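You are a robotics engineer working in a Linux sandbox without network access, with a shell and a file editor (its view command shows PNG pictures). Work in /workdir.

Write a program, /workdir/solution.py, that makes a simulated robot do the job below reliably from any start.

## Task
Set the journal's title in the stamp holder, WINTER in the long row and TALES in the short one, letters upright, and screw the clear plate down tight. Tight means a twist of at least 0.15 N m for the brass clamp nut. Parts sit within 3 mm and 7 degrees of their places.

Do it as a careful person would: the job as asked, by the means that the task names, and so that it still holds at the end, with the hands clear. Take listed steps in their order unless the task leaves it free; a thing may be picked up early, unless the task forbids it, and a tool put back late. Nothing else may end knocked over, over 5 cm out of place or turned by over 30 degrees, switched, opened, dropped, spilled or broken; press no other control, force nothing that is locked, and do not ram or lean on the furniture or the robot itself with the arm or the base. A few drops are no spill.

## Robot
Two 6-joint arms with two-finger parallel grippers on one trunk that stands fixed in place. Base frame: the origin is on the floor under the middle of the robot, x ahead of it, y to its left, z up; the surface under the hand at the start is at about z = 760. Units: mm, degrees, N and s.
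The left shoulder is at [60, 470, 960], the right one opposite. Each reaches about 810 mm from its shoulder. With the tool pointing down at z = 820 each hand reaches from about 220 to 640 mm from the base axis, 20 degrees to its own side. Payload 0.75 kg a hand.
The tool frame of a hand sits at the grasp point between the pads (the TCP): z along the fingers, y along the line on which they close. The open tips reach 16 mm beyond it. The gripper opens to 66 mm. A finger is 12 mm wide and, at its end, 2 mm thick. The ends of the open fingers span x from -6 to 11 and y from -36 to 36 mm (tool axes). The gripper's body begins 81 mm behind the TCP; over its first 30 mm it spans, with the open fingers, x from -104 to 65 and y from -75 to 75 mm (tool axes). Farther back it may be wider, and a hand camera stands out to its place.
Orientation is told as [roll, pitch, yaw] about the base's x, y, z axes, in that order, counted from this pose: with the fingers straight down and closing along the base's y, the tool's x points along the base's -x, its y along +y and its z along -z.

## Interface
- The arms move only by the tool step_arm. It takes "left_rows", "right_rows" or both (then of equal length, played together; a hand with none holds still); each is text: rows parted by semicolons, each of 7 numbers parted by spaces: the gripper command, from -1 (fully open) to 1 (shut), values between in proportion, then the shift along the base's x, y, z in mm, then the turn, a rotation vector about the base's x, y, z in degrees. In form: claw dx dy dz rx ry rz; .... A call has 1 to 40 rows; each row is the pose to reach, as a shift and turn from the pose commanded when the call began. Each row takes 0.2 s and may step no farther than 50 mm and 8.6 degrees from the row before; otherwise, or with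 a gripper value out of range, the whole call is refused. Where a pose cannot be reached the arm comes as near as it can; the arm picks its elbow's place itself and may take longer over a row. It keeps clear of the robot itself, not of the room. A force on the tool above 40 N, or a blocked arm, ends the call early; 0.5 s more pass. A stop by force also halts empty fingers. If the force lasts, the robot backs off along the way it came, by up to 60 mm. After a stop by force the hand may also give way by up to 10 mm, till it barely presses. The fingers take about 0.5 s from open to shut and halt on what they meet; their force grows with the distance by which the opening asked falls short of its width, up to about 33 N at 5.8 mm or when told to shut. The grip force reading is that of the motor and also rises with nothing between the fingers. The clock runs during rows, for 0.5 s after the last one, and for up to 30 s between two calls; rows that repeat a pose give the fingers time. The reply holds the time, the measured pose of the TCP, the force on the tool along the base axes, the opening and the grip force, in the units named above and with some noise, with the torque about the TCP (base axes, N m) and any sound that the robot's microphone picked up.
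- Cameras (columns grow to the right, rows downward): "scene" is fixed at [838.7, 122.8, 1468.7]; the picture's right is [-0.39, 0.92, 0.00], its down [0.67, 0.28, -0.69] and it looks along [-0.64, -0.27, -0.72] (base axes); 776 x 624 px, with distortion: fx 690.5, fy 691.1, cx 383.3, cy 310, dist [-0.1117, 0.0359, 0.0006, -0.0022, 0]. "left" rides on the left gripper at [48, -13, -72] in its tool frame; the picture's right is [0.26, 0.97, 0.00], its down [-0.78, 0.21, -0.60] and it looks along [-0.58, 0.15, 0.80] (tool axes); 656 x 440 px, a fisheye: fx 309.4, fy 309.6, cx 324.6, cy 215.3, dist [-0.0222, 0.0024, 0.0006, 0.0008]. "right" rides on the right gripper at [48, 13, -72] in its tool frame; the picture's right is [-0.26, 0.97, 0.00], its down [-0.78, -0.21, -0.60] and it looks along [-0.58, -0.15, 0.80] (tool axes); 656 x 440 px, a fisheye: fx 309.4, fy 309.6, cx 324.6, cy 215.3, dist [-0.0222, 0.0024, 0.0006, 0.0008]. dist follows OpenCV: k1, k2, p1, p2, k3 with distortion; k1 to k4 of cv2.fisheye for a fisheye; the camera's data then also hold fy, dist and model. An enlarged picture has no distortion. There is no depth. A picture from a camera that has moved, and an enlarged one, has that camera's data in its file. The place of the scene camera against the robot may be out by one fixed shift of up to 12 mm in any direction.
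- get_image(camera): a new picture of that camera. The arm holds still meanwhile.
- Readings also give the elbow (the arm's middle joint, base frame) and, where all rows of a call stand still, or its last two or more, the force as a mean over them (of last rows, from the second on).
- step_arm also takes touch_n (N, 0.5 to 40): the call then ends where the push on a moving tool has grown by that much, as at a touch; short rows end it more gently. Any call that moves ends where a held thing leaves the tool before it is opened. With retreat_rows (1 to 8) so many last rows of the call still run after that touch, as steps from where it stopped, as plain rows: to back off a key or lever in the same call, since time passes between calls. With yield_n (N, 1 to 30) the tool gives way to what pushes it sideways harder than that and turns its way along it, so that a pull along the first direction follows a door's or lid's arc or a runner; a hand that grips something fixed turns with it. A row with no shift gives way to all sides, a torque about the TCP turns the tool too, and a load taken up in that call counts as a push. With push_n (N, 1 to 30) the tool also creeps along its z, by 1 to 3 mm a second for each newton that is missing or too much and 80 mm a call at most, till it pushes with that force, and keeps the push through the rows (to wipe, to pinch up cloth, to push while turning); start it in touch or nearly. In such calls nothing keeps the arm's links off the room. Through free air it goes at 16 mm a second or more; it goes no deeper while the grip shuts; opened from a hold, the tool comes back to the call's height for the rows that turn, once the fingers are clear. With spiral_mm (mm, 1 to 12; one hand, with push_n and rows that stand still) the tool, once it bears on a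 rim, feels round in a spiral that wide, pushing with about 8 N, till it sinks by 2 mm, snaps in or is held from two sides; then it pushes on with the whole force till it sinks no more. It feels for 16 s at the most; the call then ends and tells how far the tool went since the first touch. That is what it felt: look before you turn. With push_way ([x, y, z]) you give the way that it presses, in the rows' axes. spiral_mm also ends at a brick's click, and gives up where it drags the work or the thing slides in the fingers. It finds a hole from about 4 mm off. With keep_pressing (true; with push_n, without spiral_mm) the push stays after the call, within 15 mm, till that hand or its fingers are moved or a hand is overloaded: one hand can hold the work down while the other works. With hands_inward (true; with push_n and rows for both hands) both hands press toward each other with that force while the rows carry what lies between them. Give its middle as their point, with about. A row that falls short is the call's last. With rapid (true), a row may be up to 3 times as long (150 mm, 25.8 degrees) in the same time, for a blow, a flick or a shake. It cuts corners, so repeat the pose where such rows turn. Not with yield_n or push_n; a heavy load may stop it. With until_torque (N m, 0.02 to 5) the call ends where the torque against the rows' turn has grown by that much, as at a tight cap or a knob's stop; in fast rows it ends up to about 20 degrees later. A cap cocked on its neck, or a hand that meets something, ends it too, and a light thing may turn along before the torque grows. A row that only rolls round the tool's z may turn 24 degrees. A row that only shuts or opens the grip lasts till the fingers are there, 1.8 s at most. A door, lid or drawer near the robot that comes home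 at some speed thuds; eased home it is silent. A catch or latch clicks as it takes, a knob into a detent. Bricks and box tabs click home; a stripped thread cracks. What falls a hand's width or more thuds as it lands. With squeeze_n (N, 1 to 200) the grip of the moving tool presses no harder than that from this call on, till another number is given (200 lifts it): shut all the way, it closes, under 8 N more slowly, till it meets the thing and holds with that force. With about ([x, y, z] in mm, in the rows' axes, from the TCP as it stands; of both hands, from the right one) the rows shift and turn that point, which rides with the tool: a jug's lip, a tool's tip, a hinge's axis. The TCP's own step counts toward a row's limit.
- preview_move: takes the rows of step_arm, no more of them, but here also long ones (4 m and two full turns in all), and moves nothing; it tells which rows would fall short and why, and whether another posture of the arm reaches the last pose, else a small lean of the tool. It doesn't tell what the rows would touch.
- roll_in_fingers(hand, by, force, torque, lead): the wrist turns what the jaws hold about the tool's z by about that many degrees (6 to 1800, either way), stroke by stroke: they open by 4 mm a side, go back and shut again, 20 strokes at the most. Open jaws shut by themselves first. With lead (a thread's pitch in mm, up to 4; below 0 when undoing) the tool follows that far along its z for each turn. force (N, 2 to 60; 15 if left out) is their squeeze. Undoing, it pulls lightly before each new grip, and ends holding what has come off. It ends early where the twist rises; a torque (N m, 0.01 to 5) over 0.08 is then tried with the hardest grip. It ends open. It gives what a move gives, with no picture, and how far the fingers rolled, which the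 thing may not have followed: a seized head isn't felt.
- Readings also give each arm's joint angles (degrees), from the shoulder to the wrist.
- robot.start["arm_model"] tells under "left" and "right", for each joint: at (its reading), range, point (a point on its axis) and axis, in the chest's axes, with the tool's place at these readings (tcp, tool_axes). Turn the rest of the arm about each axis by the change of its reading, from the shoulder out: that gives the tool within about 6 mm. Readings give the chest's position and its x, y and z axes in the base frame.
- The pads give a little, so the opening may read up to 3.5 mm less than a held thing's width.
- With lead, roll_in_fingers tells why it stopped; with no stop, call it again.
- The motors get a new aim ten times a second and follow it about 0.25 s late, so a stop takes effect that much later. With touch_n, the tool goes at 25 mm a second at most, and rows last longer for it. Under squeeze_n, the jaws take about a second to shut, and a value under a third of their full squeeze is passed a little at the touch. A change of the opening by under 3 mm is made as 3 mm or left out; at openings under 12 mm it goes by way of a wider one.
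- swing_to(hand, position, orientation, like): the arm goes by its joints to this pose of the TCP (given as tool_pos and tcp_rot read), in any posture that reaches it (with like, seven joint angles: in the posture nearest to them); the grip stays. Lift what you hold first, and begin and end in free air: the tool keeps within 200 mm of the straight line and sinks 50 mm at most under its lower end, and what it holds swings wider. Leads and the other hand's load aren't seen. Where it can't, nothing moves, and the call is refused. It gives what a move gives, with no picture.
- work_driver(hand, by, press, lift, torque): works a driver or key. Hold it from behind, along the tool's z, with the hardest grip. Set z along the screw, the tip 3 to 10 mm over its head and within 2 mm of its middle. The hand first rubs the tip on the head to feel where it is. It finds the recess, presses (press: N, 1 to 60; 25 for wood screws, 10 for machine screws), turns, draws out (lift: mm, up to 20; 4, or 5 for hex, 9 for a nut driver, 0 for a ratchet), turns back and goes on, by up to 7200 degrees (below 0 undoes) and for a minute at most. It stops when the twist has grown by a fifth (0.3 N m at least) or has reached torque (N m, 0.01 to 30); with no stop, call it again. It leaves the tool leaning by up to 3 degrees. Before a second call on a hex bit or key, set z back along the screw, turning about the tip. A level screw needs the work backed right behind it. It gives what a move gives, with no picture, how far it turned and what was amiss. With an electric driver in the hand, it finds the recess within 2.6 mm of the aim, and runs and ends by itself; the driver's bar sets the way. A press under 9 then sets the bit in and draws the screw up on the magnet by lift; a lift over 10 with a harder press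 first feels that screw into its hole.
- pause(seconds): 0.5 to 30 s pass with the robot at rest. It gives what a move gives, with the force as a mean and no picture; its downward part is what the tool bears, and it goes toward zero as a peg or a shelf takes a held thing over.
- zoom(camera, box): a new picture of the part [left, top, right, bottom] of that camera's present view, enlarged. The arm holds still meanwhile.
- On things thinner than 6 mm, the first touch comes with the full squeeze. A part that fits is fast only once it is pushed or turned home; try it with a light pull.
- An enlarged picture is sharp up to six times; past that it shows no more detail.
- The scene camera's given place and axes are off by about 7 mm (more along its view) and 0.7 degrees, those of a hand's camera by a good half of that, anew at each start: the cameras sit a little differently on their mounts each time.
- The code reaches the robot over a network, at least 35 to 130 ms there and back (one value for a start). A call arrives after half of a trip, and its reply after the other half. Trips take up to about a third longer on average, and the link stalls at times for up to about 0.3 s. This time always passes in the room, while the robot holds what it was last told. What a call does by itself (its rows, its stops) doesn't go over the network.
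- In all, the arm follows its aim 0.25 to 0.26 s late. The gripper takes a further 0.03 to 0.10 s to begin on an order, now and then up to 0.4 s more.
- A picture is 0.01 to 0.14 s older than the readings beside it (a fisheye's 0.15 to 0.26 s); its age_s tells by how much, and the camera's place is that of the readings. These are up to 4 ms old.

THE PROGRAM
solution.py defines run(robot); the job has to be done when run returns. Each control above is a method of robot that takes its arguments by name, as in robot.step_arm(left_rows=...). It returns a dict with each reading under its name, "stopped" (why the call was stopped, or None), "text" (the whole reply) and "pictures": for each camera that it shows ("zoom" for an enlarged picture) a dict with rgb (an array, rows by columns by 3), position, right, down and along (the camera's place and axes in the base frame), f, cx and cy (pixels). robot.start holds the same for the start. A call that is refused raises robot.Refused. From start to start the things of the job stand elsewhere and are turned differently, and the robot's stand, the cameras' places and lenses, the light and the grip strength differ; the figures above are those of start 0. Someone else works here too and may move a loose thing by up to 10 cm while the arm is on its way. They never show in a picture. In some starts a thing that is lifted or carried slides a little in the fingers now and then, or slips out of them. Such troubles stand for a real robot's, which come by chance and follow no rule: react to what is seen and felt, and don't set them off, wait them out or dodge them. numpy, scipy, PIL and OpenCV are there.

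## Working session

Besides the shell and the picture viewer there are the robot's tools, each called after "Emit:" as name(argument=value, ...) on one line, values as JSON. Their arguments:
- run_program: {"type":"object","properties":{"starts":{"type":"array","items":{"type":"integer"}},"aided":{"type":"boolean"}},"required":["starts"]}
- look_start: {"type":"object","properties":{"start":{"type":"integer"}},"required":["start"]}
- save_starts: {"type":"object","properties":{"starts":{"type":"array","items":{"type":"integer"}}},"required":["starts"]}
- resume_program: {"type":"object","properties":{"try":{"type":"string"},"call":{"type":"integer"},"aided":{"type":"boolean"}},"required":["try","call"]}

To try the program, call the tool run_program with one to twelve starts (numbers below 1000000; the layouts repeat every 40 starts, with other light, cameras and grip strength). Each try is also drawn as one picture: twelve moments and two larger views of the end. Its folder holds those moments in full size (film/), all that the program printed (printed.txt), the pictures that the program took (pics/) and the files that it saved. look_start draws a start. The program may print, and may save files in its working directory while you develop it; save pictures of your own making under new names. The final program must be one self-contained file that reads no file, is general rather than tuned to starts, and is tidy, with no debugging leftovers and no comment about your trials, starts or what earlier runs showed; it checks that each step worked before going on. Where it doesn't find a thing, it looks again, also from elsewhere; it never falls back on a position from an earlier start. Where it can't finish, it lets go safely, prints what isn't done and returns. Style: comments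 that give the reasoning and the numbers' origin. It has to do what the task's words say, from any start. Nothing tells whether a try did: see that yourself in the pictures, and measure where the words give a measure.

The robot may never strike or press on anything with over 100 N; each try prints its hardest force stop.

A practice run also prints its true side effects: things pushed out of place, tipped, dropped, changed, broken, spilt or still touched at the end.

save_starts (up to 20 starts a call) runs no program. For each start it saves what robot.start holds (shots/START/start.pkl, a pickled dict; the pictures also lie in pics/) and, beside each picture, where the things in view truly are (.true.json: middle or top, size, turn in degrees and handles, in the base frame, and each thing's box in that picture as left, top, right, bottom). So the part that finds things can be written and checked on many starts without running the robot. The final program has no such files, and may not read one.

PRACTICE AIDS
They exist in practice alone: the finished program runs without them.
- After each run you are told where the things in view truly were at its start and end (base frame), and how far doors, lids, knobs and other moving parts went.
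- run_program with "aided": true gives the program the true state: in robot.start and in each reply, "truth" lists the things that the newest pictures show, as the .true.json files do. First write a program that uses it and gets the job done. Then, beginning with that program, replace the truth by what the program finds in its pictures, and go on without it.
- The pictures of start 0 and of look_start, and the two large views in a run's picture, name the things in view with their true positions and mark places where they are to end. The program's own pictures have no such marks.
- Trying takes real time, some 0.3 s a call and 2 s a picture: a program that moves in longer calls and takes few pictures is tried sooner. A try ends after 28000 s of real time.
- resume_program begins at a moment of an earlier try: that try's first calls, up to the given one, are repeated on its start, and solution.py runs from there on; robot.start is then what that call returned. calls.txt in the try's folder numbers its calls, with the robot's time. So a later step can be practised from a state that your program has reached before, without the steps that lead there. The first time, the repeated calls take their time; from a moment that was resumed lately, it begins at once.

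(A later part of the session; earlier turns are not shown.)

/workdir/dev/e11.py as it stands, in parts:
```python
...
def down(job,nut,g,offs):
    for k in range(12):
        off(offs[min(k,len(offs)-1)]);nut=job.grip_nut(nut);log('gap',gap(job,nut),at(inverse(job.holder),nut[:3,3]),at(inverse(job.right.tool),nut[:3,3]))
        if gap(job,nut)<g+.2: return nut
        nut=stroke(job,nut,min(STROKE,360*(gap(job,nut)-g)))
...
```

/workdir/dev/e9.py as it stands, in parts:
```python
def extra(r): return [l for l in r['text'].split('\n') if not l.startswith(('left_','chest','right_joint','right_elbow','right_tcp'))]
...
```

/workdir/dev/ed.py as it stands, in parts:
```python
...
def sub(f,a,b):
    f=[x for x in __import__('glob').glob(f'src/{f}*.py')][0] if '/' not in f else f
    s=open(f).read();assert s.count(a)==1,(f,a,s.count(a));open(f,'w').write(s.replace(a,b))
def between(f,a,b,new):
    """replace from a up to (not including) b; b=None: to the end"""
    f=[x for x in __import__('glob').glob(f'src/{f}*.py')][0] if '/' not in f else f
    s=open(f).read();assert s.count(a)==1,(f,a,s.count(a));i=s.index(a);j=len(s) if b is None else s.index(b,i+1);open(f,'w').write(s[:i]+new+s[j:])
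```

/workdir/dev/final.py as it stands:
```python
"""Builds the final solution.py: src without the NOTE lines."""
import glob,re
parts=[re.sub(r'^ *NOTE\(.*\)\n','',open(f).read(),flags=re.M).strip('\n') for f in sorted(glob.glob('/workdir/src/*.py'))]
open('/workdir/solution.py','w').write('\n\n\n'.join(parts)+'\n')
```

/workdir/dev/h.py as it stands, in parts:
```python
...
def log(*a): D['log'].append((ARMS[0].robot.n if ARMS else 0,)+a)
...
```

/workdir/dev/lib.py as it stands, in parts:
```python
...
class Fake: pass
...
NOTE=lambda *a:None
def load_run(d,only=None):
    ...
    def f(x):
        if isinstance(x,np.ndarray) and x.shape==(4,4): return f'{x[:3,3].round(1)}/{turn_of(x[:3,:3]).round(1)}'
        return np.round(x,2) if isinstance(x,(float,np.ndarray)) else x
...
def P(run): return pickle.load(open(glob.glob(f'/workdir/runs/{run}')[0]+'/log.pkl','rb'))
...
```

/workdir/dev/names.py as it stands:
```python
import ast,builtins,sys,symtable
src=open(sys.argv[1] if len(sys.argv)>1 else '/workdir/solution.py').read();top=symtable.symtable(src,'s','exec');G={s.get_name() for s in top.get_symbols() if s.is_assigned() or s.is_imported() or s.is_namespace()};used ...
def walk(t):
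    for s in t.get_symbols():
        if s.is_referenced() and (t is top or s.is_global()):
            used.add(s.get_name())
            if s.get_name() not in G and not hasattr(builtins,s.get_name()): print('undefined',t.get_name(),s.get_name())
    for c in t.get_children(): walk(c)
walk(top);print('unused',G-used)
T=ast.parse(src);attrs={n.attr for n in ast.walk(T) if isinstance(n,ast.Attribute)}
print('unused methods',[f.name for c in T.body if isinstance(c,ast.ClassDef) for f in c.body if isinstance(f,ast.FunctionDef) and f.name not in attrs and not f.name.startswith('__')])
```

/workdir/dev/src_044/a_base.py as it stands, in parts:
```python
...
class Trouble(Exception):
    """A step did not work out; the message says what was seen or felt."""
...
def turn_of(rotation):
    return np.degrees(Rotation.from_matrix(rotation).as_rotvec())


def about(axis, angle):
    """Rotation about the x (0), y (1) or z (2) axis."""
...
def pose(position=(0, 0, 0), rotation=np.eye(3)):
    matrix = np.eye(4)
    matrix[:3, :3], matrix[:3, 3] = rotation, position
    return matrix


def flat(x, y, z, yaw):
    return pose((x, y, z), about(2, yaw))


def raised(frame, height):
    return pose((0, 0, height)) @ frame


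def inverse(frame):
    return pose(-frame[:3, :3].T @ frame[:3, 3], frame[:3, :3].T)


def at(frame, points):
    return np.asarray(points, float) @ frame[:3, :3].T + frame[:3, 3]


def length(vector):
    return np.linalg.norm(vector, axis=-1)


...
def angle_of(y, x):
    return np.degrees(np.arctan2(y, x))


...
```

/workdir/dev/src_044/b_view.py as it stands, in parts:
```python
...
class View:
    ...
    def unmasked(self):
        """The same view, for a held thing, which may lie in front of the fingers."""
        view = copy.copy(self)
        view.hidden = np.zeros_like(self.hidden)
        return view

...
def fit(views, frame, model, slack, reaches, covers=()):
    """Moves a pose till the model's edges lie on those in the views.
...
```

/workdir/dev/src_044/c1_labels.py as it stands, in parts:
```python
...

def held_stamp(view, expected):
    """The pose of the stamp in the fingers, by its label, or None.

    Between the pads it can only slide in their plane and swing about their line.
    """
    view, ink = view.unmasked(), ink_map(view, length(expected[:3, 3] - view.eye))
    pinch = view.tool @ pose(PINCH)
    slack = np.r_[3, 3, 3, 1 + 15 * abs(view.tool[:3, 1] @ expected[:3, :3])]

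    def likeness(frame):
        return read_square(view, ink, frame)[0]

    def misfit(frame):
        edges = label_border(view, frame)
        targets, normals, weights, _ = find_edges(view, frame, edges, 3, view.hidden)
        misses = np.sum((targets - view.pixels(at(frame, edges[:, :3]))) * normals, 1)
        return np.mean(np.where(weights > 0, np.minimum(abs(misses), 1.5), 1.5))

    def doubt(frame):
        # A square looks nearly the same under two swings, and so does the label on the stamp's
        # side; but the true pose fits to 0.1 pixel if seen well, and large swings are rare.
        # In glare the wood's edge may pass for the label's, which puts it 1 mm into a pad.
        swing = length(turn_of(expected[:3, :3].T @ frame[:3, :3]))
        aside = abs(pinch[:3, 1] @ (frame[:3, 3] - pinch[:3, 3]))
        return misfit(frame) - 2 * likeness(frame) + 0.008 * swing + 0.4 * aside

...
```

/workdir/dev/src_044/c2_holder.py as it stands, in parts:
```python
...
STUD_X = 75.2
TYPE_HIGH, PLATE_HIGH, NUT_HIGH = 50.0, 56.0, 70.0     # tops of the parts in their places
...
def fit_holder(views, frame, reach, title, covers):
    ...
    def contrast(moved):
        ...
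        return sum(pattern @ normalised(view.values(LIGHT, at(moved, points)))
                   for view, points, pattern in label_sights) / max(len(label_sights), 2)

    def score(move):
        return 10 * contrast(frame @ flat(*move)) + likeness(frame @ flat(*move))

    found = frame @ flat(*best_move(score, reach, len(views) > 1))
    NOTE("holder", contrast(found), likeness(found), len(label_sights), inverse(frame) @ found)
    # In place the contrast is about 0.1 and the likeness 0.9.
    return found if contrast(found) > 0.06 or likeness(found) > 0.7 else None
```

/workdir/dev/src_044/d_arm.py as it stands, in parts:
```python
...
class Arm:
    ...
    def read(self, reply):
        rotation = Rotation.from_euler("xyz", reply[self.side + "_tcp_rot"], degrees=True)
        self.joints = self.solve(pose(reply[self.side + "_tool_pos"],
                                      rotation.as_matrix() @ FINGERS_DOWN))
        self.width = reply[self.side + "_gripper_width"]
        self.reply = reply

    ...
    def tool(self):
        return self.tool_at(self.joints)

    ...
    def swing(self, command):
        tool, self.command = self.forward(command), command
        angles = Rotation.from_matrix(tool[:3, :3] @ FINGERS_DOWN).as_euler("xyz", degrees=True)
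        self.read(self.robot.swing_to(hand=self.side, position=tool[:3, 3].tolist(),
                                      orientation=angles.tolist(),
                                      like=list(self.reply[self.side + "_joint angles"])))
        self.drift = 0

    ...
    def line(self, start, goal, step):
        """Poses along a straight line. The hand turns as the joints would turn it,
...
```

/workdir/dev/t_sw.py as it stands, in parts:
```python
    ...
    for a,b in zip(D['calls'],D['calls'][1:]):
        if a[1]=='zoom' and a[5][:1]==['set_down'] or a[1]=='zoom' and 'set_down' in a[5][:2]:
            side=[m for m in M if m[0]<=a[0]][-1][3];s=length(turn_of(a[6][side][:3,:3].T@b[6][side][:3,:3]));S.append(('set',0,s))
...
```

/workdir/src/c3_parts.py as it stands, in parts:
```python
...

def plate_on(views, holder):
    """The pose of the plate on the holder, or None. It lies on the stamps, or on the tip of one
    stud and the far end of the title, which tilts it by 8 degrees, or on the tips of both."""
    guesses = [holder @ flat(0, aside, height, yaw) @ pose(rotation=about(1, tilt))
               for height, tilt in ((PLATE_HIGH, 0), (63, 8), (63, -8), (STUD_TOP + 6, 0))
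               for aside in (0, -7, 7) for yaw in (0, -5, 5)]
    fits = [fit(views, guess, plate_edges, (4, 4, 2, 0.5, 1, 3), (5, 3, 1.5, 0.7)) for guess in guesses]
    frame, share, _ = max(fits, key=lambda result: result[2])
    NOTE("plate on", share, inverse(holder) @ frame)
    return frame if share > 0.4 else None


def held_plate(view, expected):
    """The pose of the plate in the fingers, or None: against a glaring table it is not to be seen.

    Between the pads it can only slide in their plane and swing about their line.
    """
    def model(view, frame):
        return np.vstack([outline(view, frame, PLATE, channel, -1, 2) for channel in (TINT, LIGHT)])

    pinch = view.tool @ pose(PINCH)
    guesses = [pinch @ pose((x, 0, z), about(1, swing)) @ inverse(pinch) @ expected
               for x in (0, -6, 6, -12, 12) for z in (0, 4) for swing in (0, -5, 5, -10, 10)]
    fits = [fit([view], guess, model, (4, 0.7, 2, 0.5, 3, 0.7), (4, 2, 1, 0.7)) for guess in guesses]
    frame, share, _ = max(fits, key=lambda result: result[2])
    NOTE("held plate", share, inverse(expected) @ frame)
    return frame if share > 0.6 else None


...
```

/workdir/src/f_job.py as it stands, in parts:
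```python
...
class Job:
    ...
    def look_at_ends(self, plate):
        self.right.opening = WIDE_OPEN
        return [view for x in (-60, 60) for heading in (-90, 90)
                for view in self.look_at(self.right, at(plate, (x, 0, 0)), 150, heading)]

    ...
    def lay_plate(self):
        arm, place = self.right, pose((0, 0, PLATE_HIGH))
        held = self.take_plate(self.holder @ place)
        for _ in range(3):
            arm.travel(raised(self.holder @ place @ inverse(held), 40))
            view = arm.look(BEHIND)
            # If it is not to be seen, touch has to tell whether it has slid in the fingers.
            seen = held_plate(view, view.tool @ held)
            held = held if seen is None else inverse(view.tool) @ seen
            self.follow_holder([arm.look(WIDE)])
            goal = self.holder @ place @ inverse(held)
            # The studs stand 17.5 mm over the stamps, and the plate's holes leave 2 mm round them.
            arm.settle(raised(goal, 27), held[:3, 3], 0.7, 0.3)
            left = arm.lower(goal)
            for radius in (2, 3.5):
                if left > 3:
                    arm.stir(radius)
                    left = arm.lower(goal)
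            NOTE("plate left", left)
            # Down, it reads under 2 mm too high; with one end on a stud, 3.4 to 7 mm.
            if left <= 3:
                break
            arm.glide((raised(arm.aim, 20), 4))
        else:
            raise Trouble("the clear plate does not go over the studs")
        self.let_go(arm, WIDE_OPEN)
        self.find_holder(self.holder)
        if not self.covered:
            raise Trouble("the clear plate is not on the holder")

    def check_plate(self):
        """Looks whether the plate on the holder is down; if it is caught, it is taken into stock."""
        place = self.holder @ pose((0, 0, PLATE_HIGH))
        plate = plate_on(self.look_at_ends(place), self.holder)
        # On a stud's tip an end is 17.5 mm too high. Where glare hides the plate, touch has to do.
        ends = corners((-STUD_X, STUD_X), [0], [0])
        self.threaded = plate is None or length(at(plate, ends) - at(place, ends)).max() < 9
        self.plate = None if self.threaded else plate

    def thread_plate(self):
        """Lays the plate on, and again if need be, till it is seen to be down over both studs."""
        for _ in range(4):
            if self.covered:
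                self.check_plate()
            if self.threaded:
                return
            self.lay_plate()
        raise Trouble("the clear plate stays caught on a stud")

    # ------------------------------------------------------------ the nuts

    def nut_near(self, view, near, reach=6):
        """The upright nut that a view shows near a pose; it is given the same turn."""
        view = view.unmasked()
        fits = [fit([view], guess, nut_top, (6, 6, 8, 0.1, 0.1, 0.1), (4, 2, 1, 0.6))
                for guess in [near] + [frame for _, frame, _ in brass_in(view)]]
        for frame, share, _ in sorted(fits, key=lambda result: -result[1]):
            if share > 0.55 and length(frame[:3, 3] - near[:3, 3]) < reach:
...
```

View /workdir/dev/p.png

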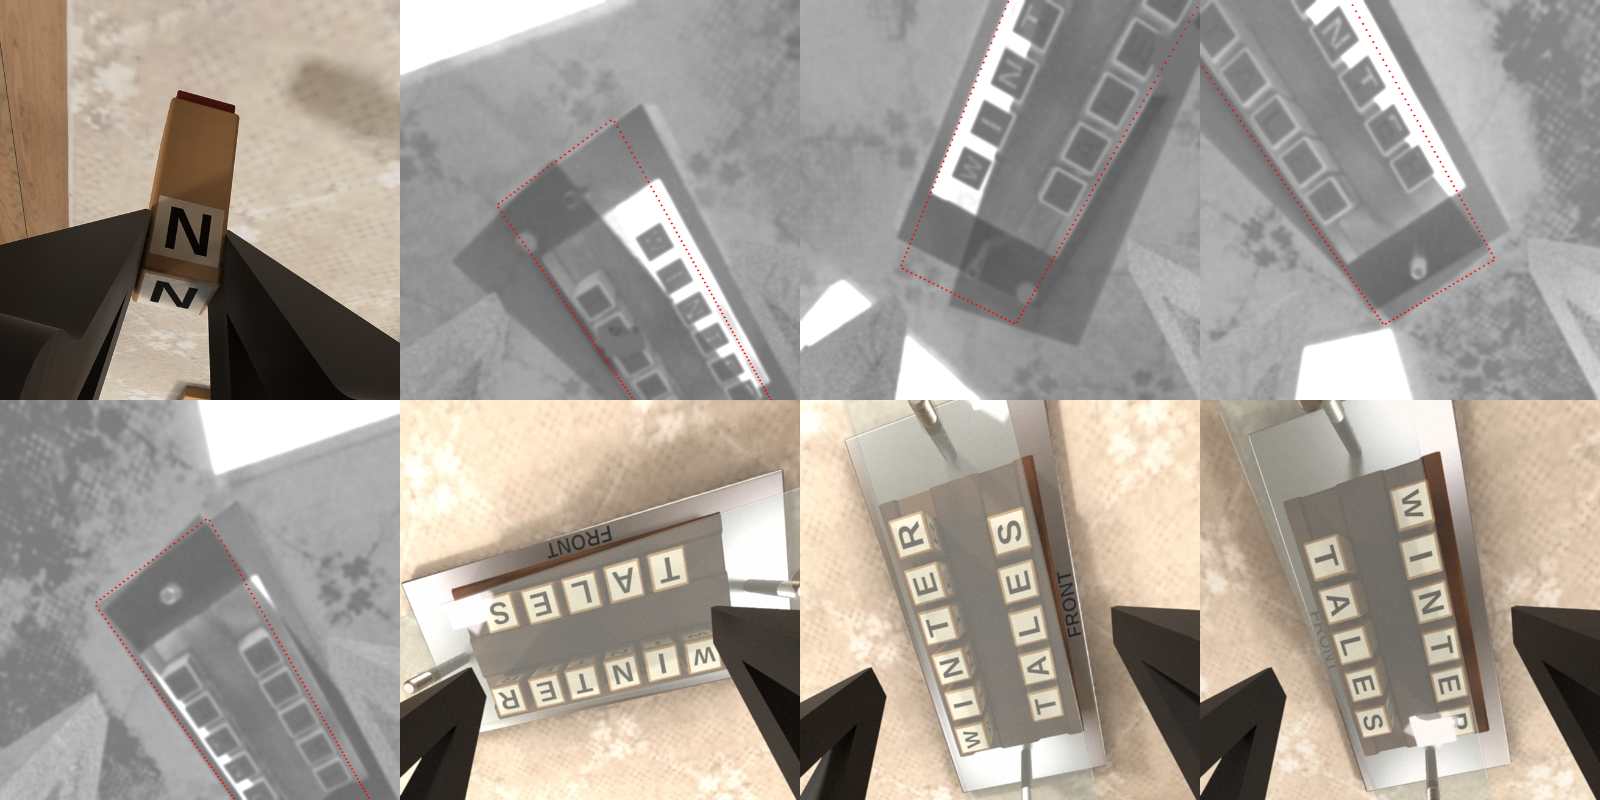

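```bash
cd /workdir/dev; cat > t_p5.py <<'E'
from lib import *
from multiprocessing import Pool
def fits(views,holder,slack):
    G=[holder@pose((0,0,PLATE_HIGH-.5))]+[holder@flat(x,0,0,yaw)@pose((-x,0,61.5),about(1,8*np.sign(x))) for x in(-STUD_X,STUD_X) for yaw in range(-9,10,3)]
    return [fit(views,g,plate_edges,slack,(5,3,1.5,.7)) for g in G]
def one(r):
    D,A,V=load_run(r,lambda i,p:'check_plate' in p['extra']['who']);C={c[0]:c for c in D['calls']};o=[]
    for l in D['log']:
        if l[1]!='plate on': continue
        W=[v for v in V if l[0]-20<v.extra['call']<=l[0]][-4:];s=at(A['right'].mount,150*np.array([0,-.24,.97]))
        p=[at(C[w.extra['call']][6]['right'],s) for w in(W[0],W[-1])];d=p[1]-p[0];H=raised(flat(*(p[0]+p[1])/2,angle_of(d[1],d[0])),-PLATE_HIGH)
        t=[t for c in D['calls'] if l[0]-20<c[0]<=l[0] and c[4] for t in c[4] if 'plate' in t['name']][-1];s=f"{r[9:]} {l[0]} t{t['tilt']} "
        for slack in[(4,4,.03,.02,.02,3),(4,4,.1,.1,.1,3)]:
            F=fits(W,H,slack);b=max(F[1:],key=lambda f:f[2]);R=inverse(H)@(b[0] if b[2]>F[0][2] else F[0][0]);s+=f"| {F[0][1]:.2f} {b[1]:.2f} x{b[2]/F[0][2]:.2f} z{R[2,3]:.1f} p{turn_of(R[:3,:3])[1]:.1f} "
        o.append(s)
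    return '\n'.join(o)
if __name__=='__main__':
    with Pool(2) as p: L='\n'.join(p.map(one,[os.path.basename(d) for d in sorted(glob.glob('/workdir/runs/04[67]_start*'))])).split('\n')
    print(*sorted(L,key=lambda s:(s.split()[2]!='t0',float(s.split()[6][1:]))),sep='\n')
E
python3 t_p5.py; python3 - <<'E'
from lib import *
L=[]
for d in sorted(glob.glob('/workdir/runs/04[467]_start*')+glob.glob('/workdir/runs/039_start*')):
    D=P(os.path.basename(d));L+=[(float(l[2]),float(l[3]),l[4],os.path.basename(d)[4:],l[0]) for l in D['log'] if l[1]=='holder']
print(len(L));print([(round(a,3),round(b,2),n,r[5:]) for a,b,n,r,c in sorted(L,key=lambda l:l[1]) if a<.066 and b<.8])
E
```

```text
499 569 t0 | 0.74 0.34 x0.45 z55.5 p-0.0 | 0.76 0.35 x0.45 z55.4 p-0.0 
496 830 t0 | 0.80 0.37 x0.45 z55.5 p-0.0 | 0.80 0.36 x0.45 z55.4 p-0.0 
496 740 t0 | 0.80 0.37 x0.46 z55.5 p-0.0 | 0.80 0.36 x0.45 z55.5 p-0.0 
496 559 t0 | 0.82 0.39 x0.48 z55.5 p0.0 | 0.82 0.39 x0.47 z55.5 p0.0 
496 648 t0 | 0.81 0.39 x0.48 z55.5 p-0.0 | 0.81 0.40 x0.48 z55.4 p-0.0 
155 633 t0 | 0.78 0.40 x0.50 z55.5 p-0.0 | 0.79 0.40 x0.50 z55.5 p-0.0 
348 1209 t0 | 0.74 0.37 x0.50 z55.5 p-0.0 | 0.74 0.38 x0.50 z55.4 p-0.0 
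458 559 t0 | 0.81 0.42 x0.51 z55.5 p-0.0 | 0.81 0.42 x0.51 z55.5 p-0.0 
499 692 t0 | 0.69 0.36 x0.51 z55.5 p0.0 | 0.69 0.35 x0.51 z55.5 p0.0 
260 866 t0 | 0.62 0.33 x0.53 z55.5 p0.0 | 0.62 0.33 x0.53 z55.5 p0.0 
473 1033 t0 | 0.64 0.36 x0.56 z55.5 p0.0 | 0.66 0.36 x0.55 z55.4 p-0.0 
473 1228 t0 | 0.78 0.45 x0.56 z55.5 p-0.0 | 0.78 0.45 x0.57 z55.4 p-0.0 
155 754 t0 | 0.64 0.38 x0.59 z55.5 p-0.0 | 0.64 0.38 x0.59 z55.5 p-0.0 
260 680 t0 | 0.61 0.37 x0.59 z55.5 p-0.0 | 0.62 0.37 x0.58 z55.5 p-0.0 
162 709 t0 | 0.61 0.37 x0.61 z55.5 p-0.0 | 0.61 0.37 x0.60 z55.5 p-0.0 
458 678 t0 | 0.61 0.39 x0.62 z55.5 p0.0 | 0.62 0.39 x0.62 z55.5 p0.0 
260 959 t0 | 0.61 0.39 x0.63 z55.5 p0.0 | 0.61 0.39 x0.63 z55.5 p0.0 
348 1110 t0 | 0.61 0.39 x0.63 z55.5 p-0.0 | 0.60 0.38 x0.63 z55.5 p-0.0 
473 1131 t0 | 0.63 0.40 x0.63 z55.5 p-0.0 | 0.63 0.41 x0.64 z55.5 p-0.0 
348 972 t0 | 0.59 0.38 x0.64 z55.5 p-0.0 | 0.60 0.39 x0.64 z55.5 p-0.0 
162 899 t0 | 0.64 0.41 x0.64 z55.5 p0.0 | 0.64 0.42 x0.64 z55.5 p0.0 
473 1329 t0 | 0.60 0.39 x0.65 z55.5 p0.0 | 0.59 0.38 x0.63 z55.5 p0.0 
473 1014 t0 | 0.61 0.41 x0.66 z55.5 p0.0 | 0.62 0.41 x0.64 z55.5 p0.0 
260 772 t0 | 0.57 0.38 x0.66 z55.5 p0.0 | 0.58 0.38 x0.65 z55.5 p0.0 
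454 576 t0 | 0.59 0.40 x0.67 z55.5 p-0.0 | 0.59 0.40 x0.66 z55.5 p-0.0 
473 1300 t0 | 0.61 0.42 x0.68 z55.5 p0.0 | 0.61 0.42 x0.68 z55.5 p-0.0 
348 1255 t0 | 0.52 0.38 x0.72 z55.5 p0.0 | 0.52 0.38 x0.72 z55.5 p0.0 
393 1051 t0 | 0.48 0.36 x0.73 z55.5 p0.0 | 0.48 0.36 x0.74 z55.5 p0.0 
162 717 t0 | 0.52 0.40 x0.76 z55.5 p0.0 | 0.53 0.40 x0.76 z55.5 p0.0 
162 808 t0 | 0.51 0.39 x0.77 z55.5 p0.0 | 0.52 0.40 x0.77 z55.5 p0.0 
454 670 t0 | 0.49 0.38 x0.77 z55.5 p-0.0 | 0.48 0.38 x0.79 z55.5 p-0.0 
162 994 t0 | 0.52 0.41 x0.78 z55.5 p0.0 | 0.51 0.41 x0.80 z55.5 p0.0 
454 575 t0 | 0.44 0.40 x0.90 z55.5 p-0.0 | 0.44 0.40 x0.90 z55.5 p-0.0 
454 764 t0 | 0.39 0.36 x0.92 z55.5 p-0.0 | 0.40 0.36 x0.91 z55.5 p-0.0 
454 718 t7 | 0.25 0.37 x1.46 z61.2 p8.0 | 0.25 0.38 x1.50 z61.3 p8.0 
458 617 t8 | 0.39 0.62 x1.57 z61.3 p8.0 | 0.39 0.62 x1.57 z61.3 p7.9 
162 851 t8 | 0.29 0.47 x1.59 z61.2 p-8.0 | 0.28 0.47 x1.64 z61.2 p-8.0 
473 1178 t8 | 0.30 0.51 x1.64 z61.2 p-8.0 | 0.30 0.52 x1.68 z61.2 p-8.0 
260 725 t8 | 0.36 0.61 x1.69 z61.3 p-8.0 | 0.36 0.61 x1.68 z61.2 p-8.0 
260 911 t8 | 0.24 0.42 x1.71 z61.2 p-8.0 | 0.21 0.42 x1.97 z61.2 p-8.0 
260 819 t8 | 0.30 0.53 x1.74 z61.3 p-8.0 | 0.30 0.55 x1.80 z61.2 p-8.0 
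162 760 t8 | 0.34 0.61 x1.76 z61.3 p8.0 | 0.34 0.60 x1.72 z61.3 p8.0 
162 769 t8 | 0.29 0.57 x1.95 z61.4 p8.0 | 0.29 0.57 x1.94 z61.4 p8.0 
162 905 t8 | 0.27 0.58 x2.10 z61.3 p8.0 | 0.28 0.59 x2.09 z61.3 p8.0 
162 1064 t8 | 0.26 0.62 x2.33 z61.3 p8.0 | 0.27 0.62 x2.29 z61.3 p8.0 
499 627 t8 | 0.29 0.70 x2.37 z61.3 p8.0 | 0.29 0.71 x2.39 z61.3 p8.0 
496 692 t8 | 0.32 0.76 x2.37 z61.4 p-8.0 | 0.32 0.77 x2.39 z61.3 p-8.0 
155 693 t8 | 0.24 0.58 x2.40 z61.3 p-8.0 | 0.24 0.60 x2.48 z61.3 p-8.0 
348 1303 t8 | 0.18 0.52 x2.57 z61.2 p8.0 | 0.18 0.52 x2.57 z61.2 p8.0 
473 1080 t8 | 0.19 0.51 x2.63 z61.2 p-8.0 | 0.19 0.53 x2.78 z61.2 p-8.0 
473 1082 t8 | 0.19 0.50 x2.64 z61.2 p-8.0 | 0.18 0.51 x2.73 z61.2 p-8.0 
473 1276 t7 | 0.20 0.56 x2.65 z61.4 p8.0 | 0.20 0.56 x2.67 z61.4 p8.0 
348 1158 t8 | 0.19 0.57 x2.91 z61.3 p8.0 | 0.19 0.59 x2.97 z61.3 p8.0 
496 602 t7 | 0.24 0.82 x3.33 z61.3 p8.0 | 0.24 0.83 x3.37 z61.3 p8.0 
473 1234 t8 | 0.13 0.50 x3.70 z61.3 p-8.0 | 0.12 0.51 x4.07 z61.3 p-8.0 
496 783 t8 | 0.15 0.61 x3.88 z61.4 p8.0 | 0.15 0.62 x4.15 z61.3 p8.0 
162 945 t7 | 0.11 0.54 x4.53 z61.3 p8.0 | 0.11 0.53 x4.48 z61.3 p8.0 
807
[(0.016, 0.01, 32, '454'), (0.016, 0.07, 32, '454'), (0.066, 0.47, 1, '443'), (0.06, 0.59, 32, '454'), (0.055, 0.64, 32, '454'), (0.053, 0.65, 32, '454'), (0.066, 0.67, 32, '454'), (0.053, 0.68, 32, '454'), (0.058, 0.69, 32, '454'), (0.064, 0.73, 32, '454'), (0.053, 0.79, 11, '473'), (0.066, 0.79, 33, '348')]
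```

```bash
cd /workdir/dev; cat > x.py <<'E'
from ed import *
between('c3','def plate_on(views, holder):','def held_plate','''def caught_plate(views, holder):
    """The pose of the plate on the holder if it is over one stud only, else None.

    It then lies on the other stud's tip and on the far end of the title, which lifts its
    middle by 6 mm and tilts it by 8 degrees. On both tips it would not stay.
    """
    guesses = [raised(holder, PLATE_HIGH)]
    guesses += [holder @ flat(x, 0, 0, yaw) @ pose((-x, 0, PLATE_HIGH + 6), about(1, 8 * np.sign(x)))
                for x in (-STUD_X, STUD_X) for yaw in range(-9, 10, 3)]
    down, *caught = (fit(views, guess, plate_edges, (4, 4, 0.1, 0.1, 0.1, 3), (5, 3, 1.5, 0.7))
                     for guess in guesses)
    frame, _, count = max(caught, key=lambda result: result[2])
    NOTE("plate on", count / max(down[2], 1), inverse(holder) @ frame)
    # This ratio is under 1 for a plate that is down, and over 1.4 for one that is caught.
    return frame if count > 1.2 * down[2] else None


''')
between('f','    def check_plate(self):','    # ------------------------------------------------------------ the nuts','''    def thread_plate(self):
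        """Lays the plate on, and again if need be, till it is seen to be down over both studs."""
        for _ in range(4):
            if self.covered:
                self.plate = caught_plate(self.look_at_ends(raised(self.holder, PLATE_HIGH)), self.holder)
                self.threaded = self.plate is None
            if self.threaded:
                return
            self.lay_plate()
        raise Trouble("the clear plate stays caught on a stud")

''')
sub('f','''with one end on a stud, 3.4 to 7 mm.''','''with one end on a stud, mostly 4 to 8 mm.''')
sub('c2','''    # In place the contrast is about 0.1 and the likeness 0.9.
    return found if contrast(found) > 0.06 or likeness(found) > 0.7 else None''','''    # In place the contrast is about 0.1 and the likeness 0.9, or 0.05 and 0.6 at the
    # least under the plate; out of place they are under 0.03 and 0.2.
    return found if contrast(found) > 0.06 or likeness(found) > 0.5 else None''')
between('c1','''    Between the pads it can only slide in their plane and swing about their line.''','''    view, ink = view.unmasked()''','''    Between the pads it may slide in their plane, but it swings by a few degrees at the most.
    """
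''')
between('c1','    def doubt(frame):',None,'''    def swing(frame):
        return length(turn_of(expected[:3, :3].T @ frame[:3, :3]))

    def doubt(frame):
        # The true pose fits to 0.1 pixel if seen well. In glare the wood's edge may pass
        # for the label's, which puts it 1 mm into a pad.
        aside = abs(pinch[:3, 1] @ (frame[:3, 3] - pinch[:3, 3]))
        return misfit(frame) - 2 * likeness(frame) + 0.008 * swing(frame) + 0.4 * aside

    guesses = [max((pinch @ pose((x, 0, z), about(1, angle)) @ inverse(pinch) @ expected
                    for x in range(-9, 10) for z in range(-9, 13, 3)), key=likeness) for angle in (-9, 0, 9)]
    frames = [fit([view], guess, label_border, slack, (1.0, 0.6, 0.3))[0] for guess in [expected] + guesses]
    # A square looks nearly the same under a second, large swing, as does the label on the stamp's side.
    return min((frame for frame in frames if swing(frame) < 15 and misfit(frame) < 0.7 and likeness(frame) > 0.85),
               key=doubt, default=None)
''')
E
tail -c 1900 ../src/c1_labels.py | tail -8; cp ../src/c1_labels.py /tmp/c1_old.py; python3 x.py
cat > t_hs.py <<'E'
from lib import *
from multiprocessing import Pool
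new=held_stamp;s=open('/tmp/c1_old.py').read();exec(s[s.index('def held_stamp'):]);old=held_stamp
def one(r):
    D,A,V=load_run(r,lambda i,p:p['tag'] in('insert','set_down'));M=[l for l in D['log'] if l[1]=='move'];o=[]
    for v in V:
        G=[m for m in M if m[0]<=v.extra['call']][-1][5];e=v.tool@inverse(G);a,b=old(v,e),new(v,e)
        d=-1 if a is None and b is None else -2 if a is None else -3 if b is None else length(at(a,(0,0,-42))-at(b,(0,0,-42)))
        o.append((r[4:],v.extra['call'],v.tag,round(float(d),2),None if a is None else round(float(length(turn_of(e[:3,:3].T@a[:3,:3]))),1)))
    return o
if __name__=='__main__':
    R=[os.path.basename(d) for d in sorted(glob.glob('/workdir/runs/04[47]_start*')+glob.glob('/workdir/runs/03[49]_start*'))]
    with Pool(2) as p: L=sum(p.map(one,R),[])
    print(len(L),sum(0<=l[3]<.5 for l in L),'none both',[(l[2]) for l in L if l[3]==-1].count('insert'),sum(l[3]==-1 for l in L));print([l for l in L if l[3]>=.5 or l[3]<-1])
E
time python3 t_hs.py; python3 - <<'E'
from lib import *
L=[]
for d in sorted(glob.glob('/workdir/runs/0[34]*_start*')):
    if not os.path.exists(d+'/log.pkl'): continue
    D=P(os.path.basename(d));L+=[(round(float(l[2]),3),round(float(l[3]),2),l[4]) for l in D['log'] if l[1]=='holder' and len(l)>5 and l[2]<=.06 and l[3]<=.7]
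print(sorted(L))
E
```

```text
        return misfit(frame) - 2 * likeness(frame) + 0.008 * swing + 0.4 * aside

    guesses = [max((pinch @ pose((x, 0, z), about(1, swing)) @ inverse(pinch) @ expected
                    for x in range(-9, 10) for z in range(-9, 13, 3)), key=likeness)
               for swing in range(-36, 37, 9)]
    frame = min((fit([view], guess, label_border, slack, (1.0, 0.6, 0.3))[0] for guess in [expected] + guesses),
                key=doubt)
    return frame if misfit(frame) < 0.7 and likeness(frame) > 0.85 else None
651 648 none both 0 0
[('start355', 389, 'set_down', 0.73, 0.1), ('start359', 400, 'set_down', 0.65, 2.3), ('start460', 318, 'insert', 0.8, 1.8)]
[(0.016, 0.01, 32), (0.016, 0.07, 32), (0.053, 0.65, 32), (0.053, 0.68, 32), (0.055, 0.64, 32), (0.058, 0.69, 32), (0.06, 0.59, 32)]
real	1m43.280s
user	3m4.082s
sys	0m1.745s
```

```bash
cd /workdir/dev; python3 final.py; python3 names.py; cd ..; wc solution.py; grep -n "NOTE" solution.py | head; python3 -m py_compile solution.py && echo ok; awk 'length>120' solution.py | wc -l; ls; ls dev | head -100
```

```text
unused {'PITCH', 'run', 'label_picture'}
unused methods []
  2096  13428 103057 solution.py
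ok
0
__pycache__
dev
pics
runs
shots
solution.py
src
start0
arm.pkl
base.py
blob.pkl
build.py
e1.py
e10.py
e11.py
e12.py
e13.py
e14.py
e15.py
e2.py
e3.py
e4.py
e5.py
e6.py
e7.py
e8.py
e9.py
ed.py
f_job_old.py
final.py
full.py
g.pkl
glyph.pkl
h.py
h2.pkl
h3.pkl
h4.pkl
held.pkl
hold.pkl
kin0.py
lab.pkl
lab.py
lib.py
m0.png
m1.png
m2.png
m3.png
mont.py
n8.pkl
names.py
p.png
p1.png
patch.pkl
plot.py
res.py
solution_036.py
solution_037.py
solution_044.py
src_034
src_037
src_043
src_044
survey.py
t.py
t2.py
t3.py
t_a.py
t_a2.py
t_aim.py
t_arm.py
t_b.py
t_bundle.py
t_c.py
t_c3.py
t_c4.py
t_c5.py
t_cal1.py
t_cal2.py
t_e.py
t_el.py
t_f1.py
t_f2.py
t_fr.py
t_fz.py
t_g.py
t_glyph0.py
t_glyph1.py
t_h2.py
t_h3.py
t_h4.py
t_hc.py
t_hf.py
t_hl.py
t_holder.py
t_hr.py
t_hs.py
t_id.py
t_id2.py
t_ih.py
t_ih2.py
t_ih3.py
t_lab.py
t_ly.py
t_n.py
t_n10.py
t_n11.py
t_n12.py
t_n2.py
```

```bash
cd /workdir; cp solution.py dev/solution_048.py; rm -rf dev/src_048; cp -r src dev/src_048; diff dev/solution_044.py solution.py
```

```text
540c540
<     Between the pads it can only slide in their plane and swing about their line.
---
>     Between the pads it may slide in their plane, but it swings by a few degrees at the most.
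554a555,557
>     def swing(frame):
>         return length(turn_of(expected[:3, :3].T @ frame[:3, :3]))
> 
556,559c559,560
<         # A square looks nearly the same under two swings, and so does the label on the stamp's
<         # side; but the true pose fits to 0.1 pixel if seen well, and large swings are rare.
<         # In glare the wood's edge may pass for the label's, which puts it 1 mm into a pad.
<         swing = length(turn_of(expected[:3, :3].T @ frame[:3, :3]))
---
>         # The true pose fits to 0.1 pixel if seen well. In glare the wood's edge may pass
>         # for the label's, which puts it 1 mm into a pad.
561c562
<         return misfit(frame) - 2 * likeness(frame) + 0.008 * swing + 0.4 * aside
---
>         return misfit(frame) - 2 * likeness(frame) + 0.008 * swing(frame) + 0.4 * aside
563,568c564,569
<     guesses = [max((pinch @ pose((x, 0, z), about(1, swing)) @ inverse(pinch) @ expected
<                     for x in range(-9, 10) for z in range(-9, 13, 3)), key=likeness)
<                for swing in range(-36, 37, 9)]
<     frame = min((fit([view], guess, label_border, slack, (1.0, 0.6, 0.3))[0] for guess in [expected] + guesses),
<                 key=doubt)
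<     return frame if misfit(frame) < 0.7 and likeness(frame) > 0.85 else None
---
>     guesses = [max((pinch @ pose((x, 0, z), about(1, angle)) @ inverse(pinch) @ expected
>                     for x in range(-9, 10) for z in range(-9, 13, 3)), key=likeness) for angle in (-9, 0, 9)]
>     frames = [fit([view], guess, label_border, slack, (1.0, 0.6, 0.3))[0] for guess in [expected] + guesses]
>     # A square looks nearly the same under a second, large swing, as does the label on the stamp's side.
>     return min((frame for frame in frames if swing(frame) < 15 and misfit(frame) < 0.7 and likeness(frame) > 0.85),
>                key=doubt, default=None)
697,698c698,700
<     # In place the contrast is about 0.1 and the likeness 0.9.
<     return found if contrast(found) > 0.06 or likeness(found) > 0.7 else None
---
>     # In place the contrast is about 0.1 and the likeness 0.9, or 0.05 and 0.6 at the
>     # least under the plate; out of place they are under 0.03 and 0.2.
>     return found if contrast(found) > 0.06 or likeness(found) > 0.5 else None
744a747,762
> def caught_plate(views, holder):
>     """The pose of the plate on the holder if it is over one stud only, else None.
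> 
>     It then lies on the other stud's tip and on the far end of the title, which lifts its
>     middle by 6 mm and tilts it by 8 degrees. On both tips it would not stay.
>     """
>     guesses = [raised(holder, PLATE_HIGH)]
>     guesses += [holder @ flat(x, 0, 0, yaw) @ pose((-x, 0, PLATE_HIGH + 6), about(1, 8 * np.sign(x)))
>                 for x in (-STUD_X, STUD_X) for yaw in range(-9, 10, 3)]
>     down, *caught = (fit(views, guess, plate_edges, (4, 4, 0.1, 0.1, 0.1, 3), (5, 3, 1.5, 0.7))
>                      for guess in guesses)
>     frame, _, count = max(caught, key=lambda result: result[2])
>     # This ratio is under 1 for a plate that is down, and over 1.4 for one that is caught.
>     return frame if count > 1.2 * down[2] else None
> 
> 
1456a1475
>         self.threaded = False                           # whether it is down over both studs
1778a1798,1802
>     def look_at_ends(self, plate):
>         self.right.opening = WIDE_OPEN
>         return [view for x in (-60, 60) for heading in (-90, 90)
>                 for view in self.look_at(self.right, at(plate, (x, 0, 0)), 150, heading)]
> 
1782d1805
<         arm.opening = WIDE_OPEN
1785,1787c1808,1810
<         views = [view for x in (-60, 60) for heading in (-90, 90)
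<                  for view in self.look_at(arm, at(self.plate, (x, 0, 0)), 150, heading)]
<         self.plate = self.plate_near(views, self.plate)
---
>         # On the holder it has just been measured, and a stud keeps it in its place.
>         if not self.covered:
>             self.plate = self.plate_near(self.look_at_ends(self.plate), self.plate)
1798c1821,1822
<         self.plate_near([arm.look(BEHIND)], plate)
---
>         if not self.covered:
>             self.plate_near([arm.look(BEHIND)], plate)
1821,1822c1845,1846
<             # With one end on a stud it would be 7 mm too high.
<             if left < 6:
---
>             # Down, it reads under 2 mm too high; with one end on a stud, mostly 4 to 8 mm.
>             if left <= 3:
1831a1856,1866
>     def thread_plate(self):
>         """Lays the plate on, and again if need be, till it is seen to be down over both studs."""
>         for _ in range(4):
>             if self.covered:
>                 self.plate = caught_plate(self.look_at_ends(raised(self.holder, PLATE_HIGH)), self.holder)
>                 self.threaded = self.plate is None
>             if self.threaded:
>                 return
>             self.lay_plate()
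>         raise Trouble("the clear plate stays caught on a stud")
> 
2032c2067,2068
<             self.lay_plate()
---
>         if not self.threaded:
>             self.thread_plate()
2036c2072
<         if self.covered:
---
>         if self.threaded:
```

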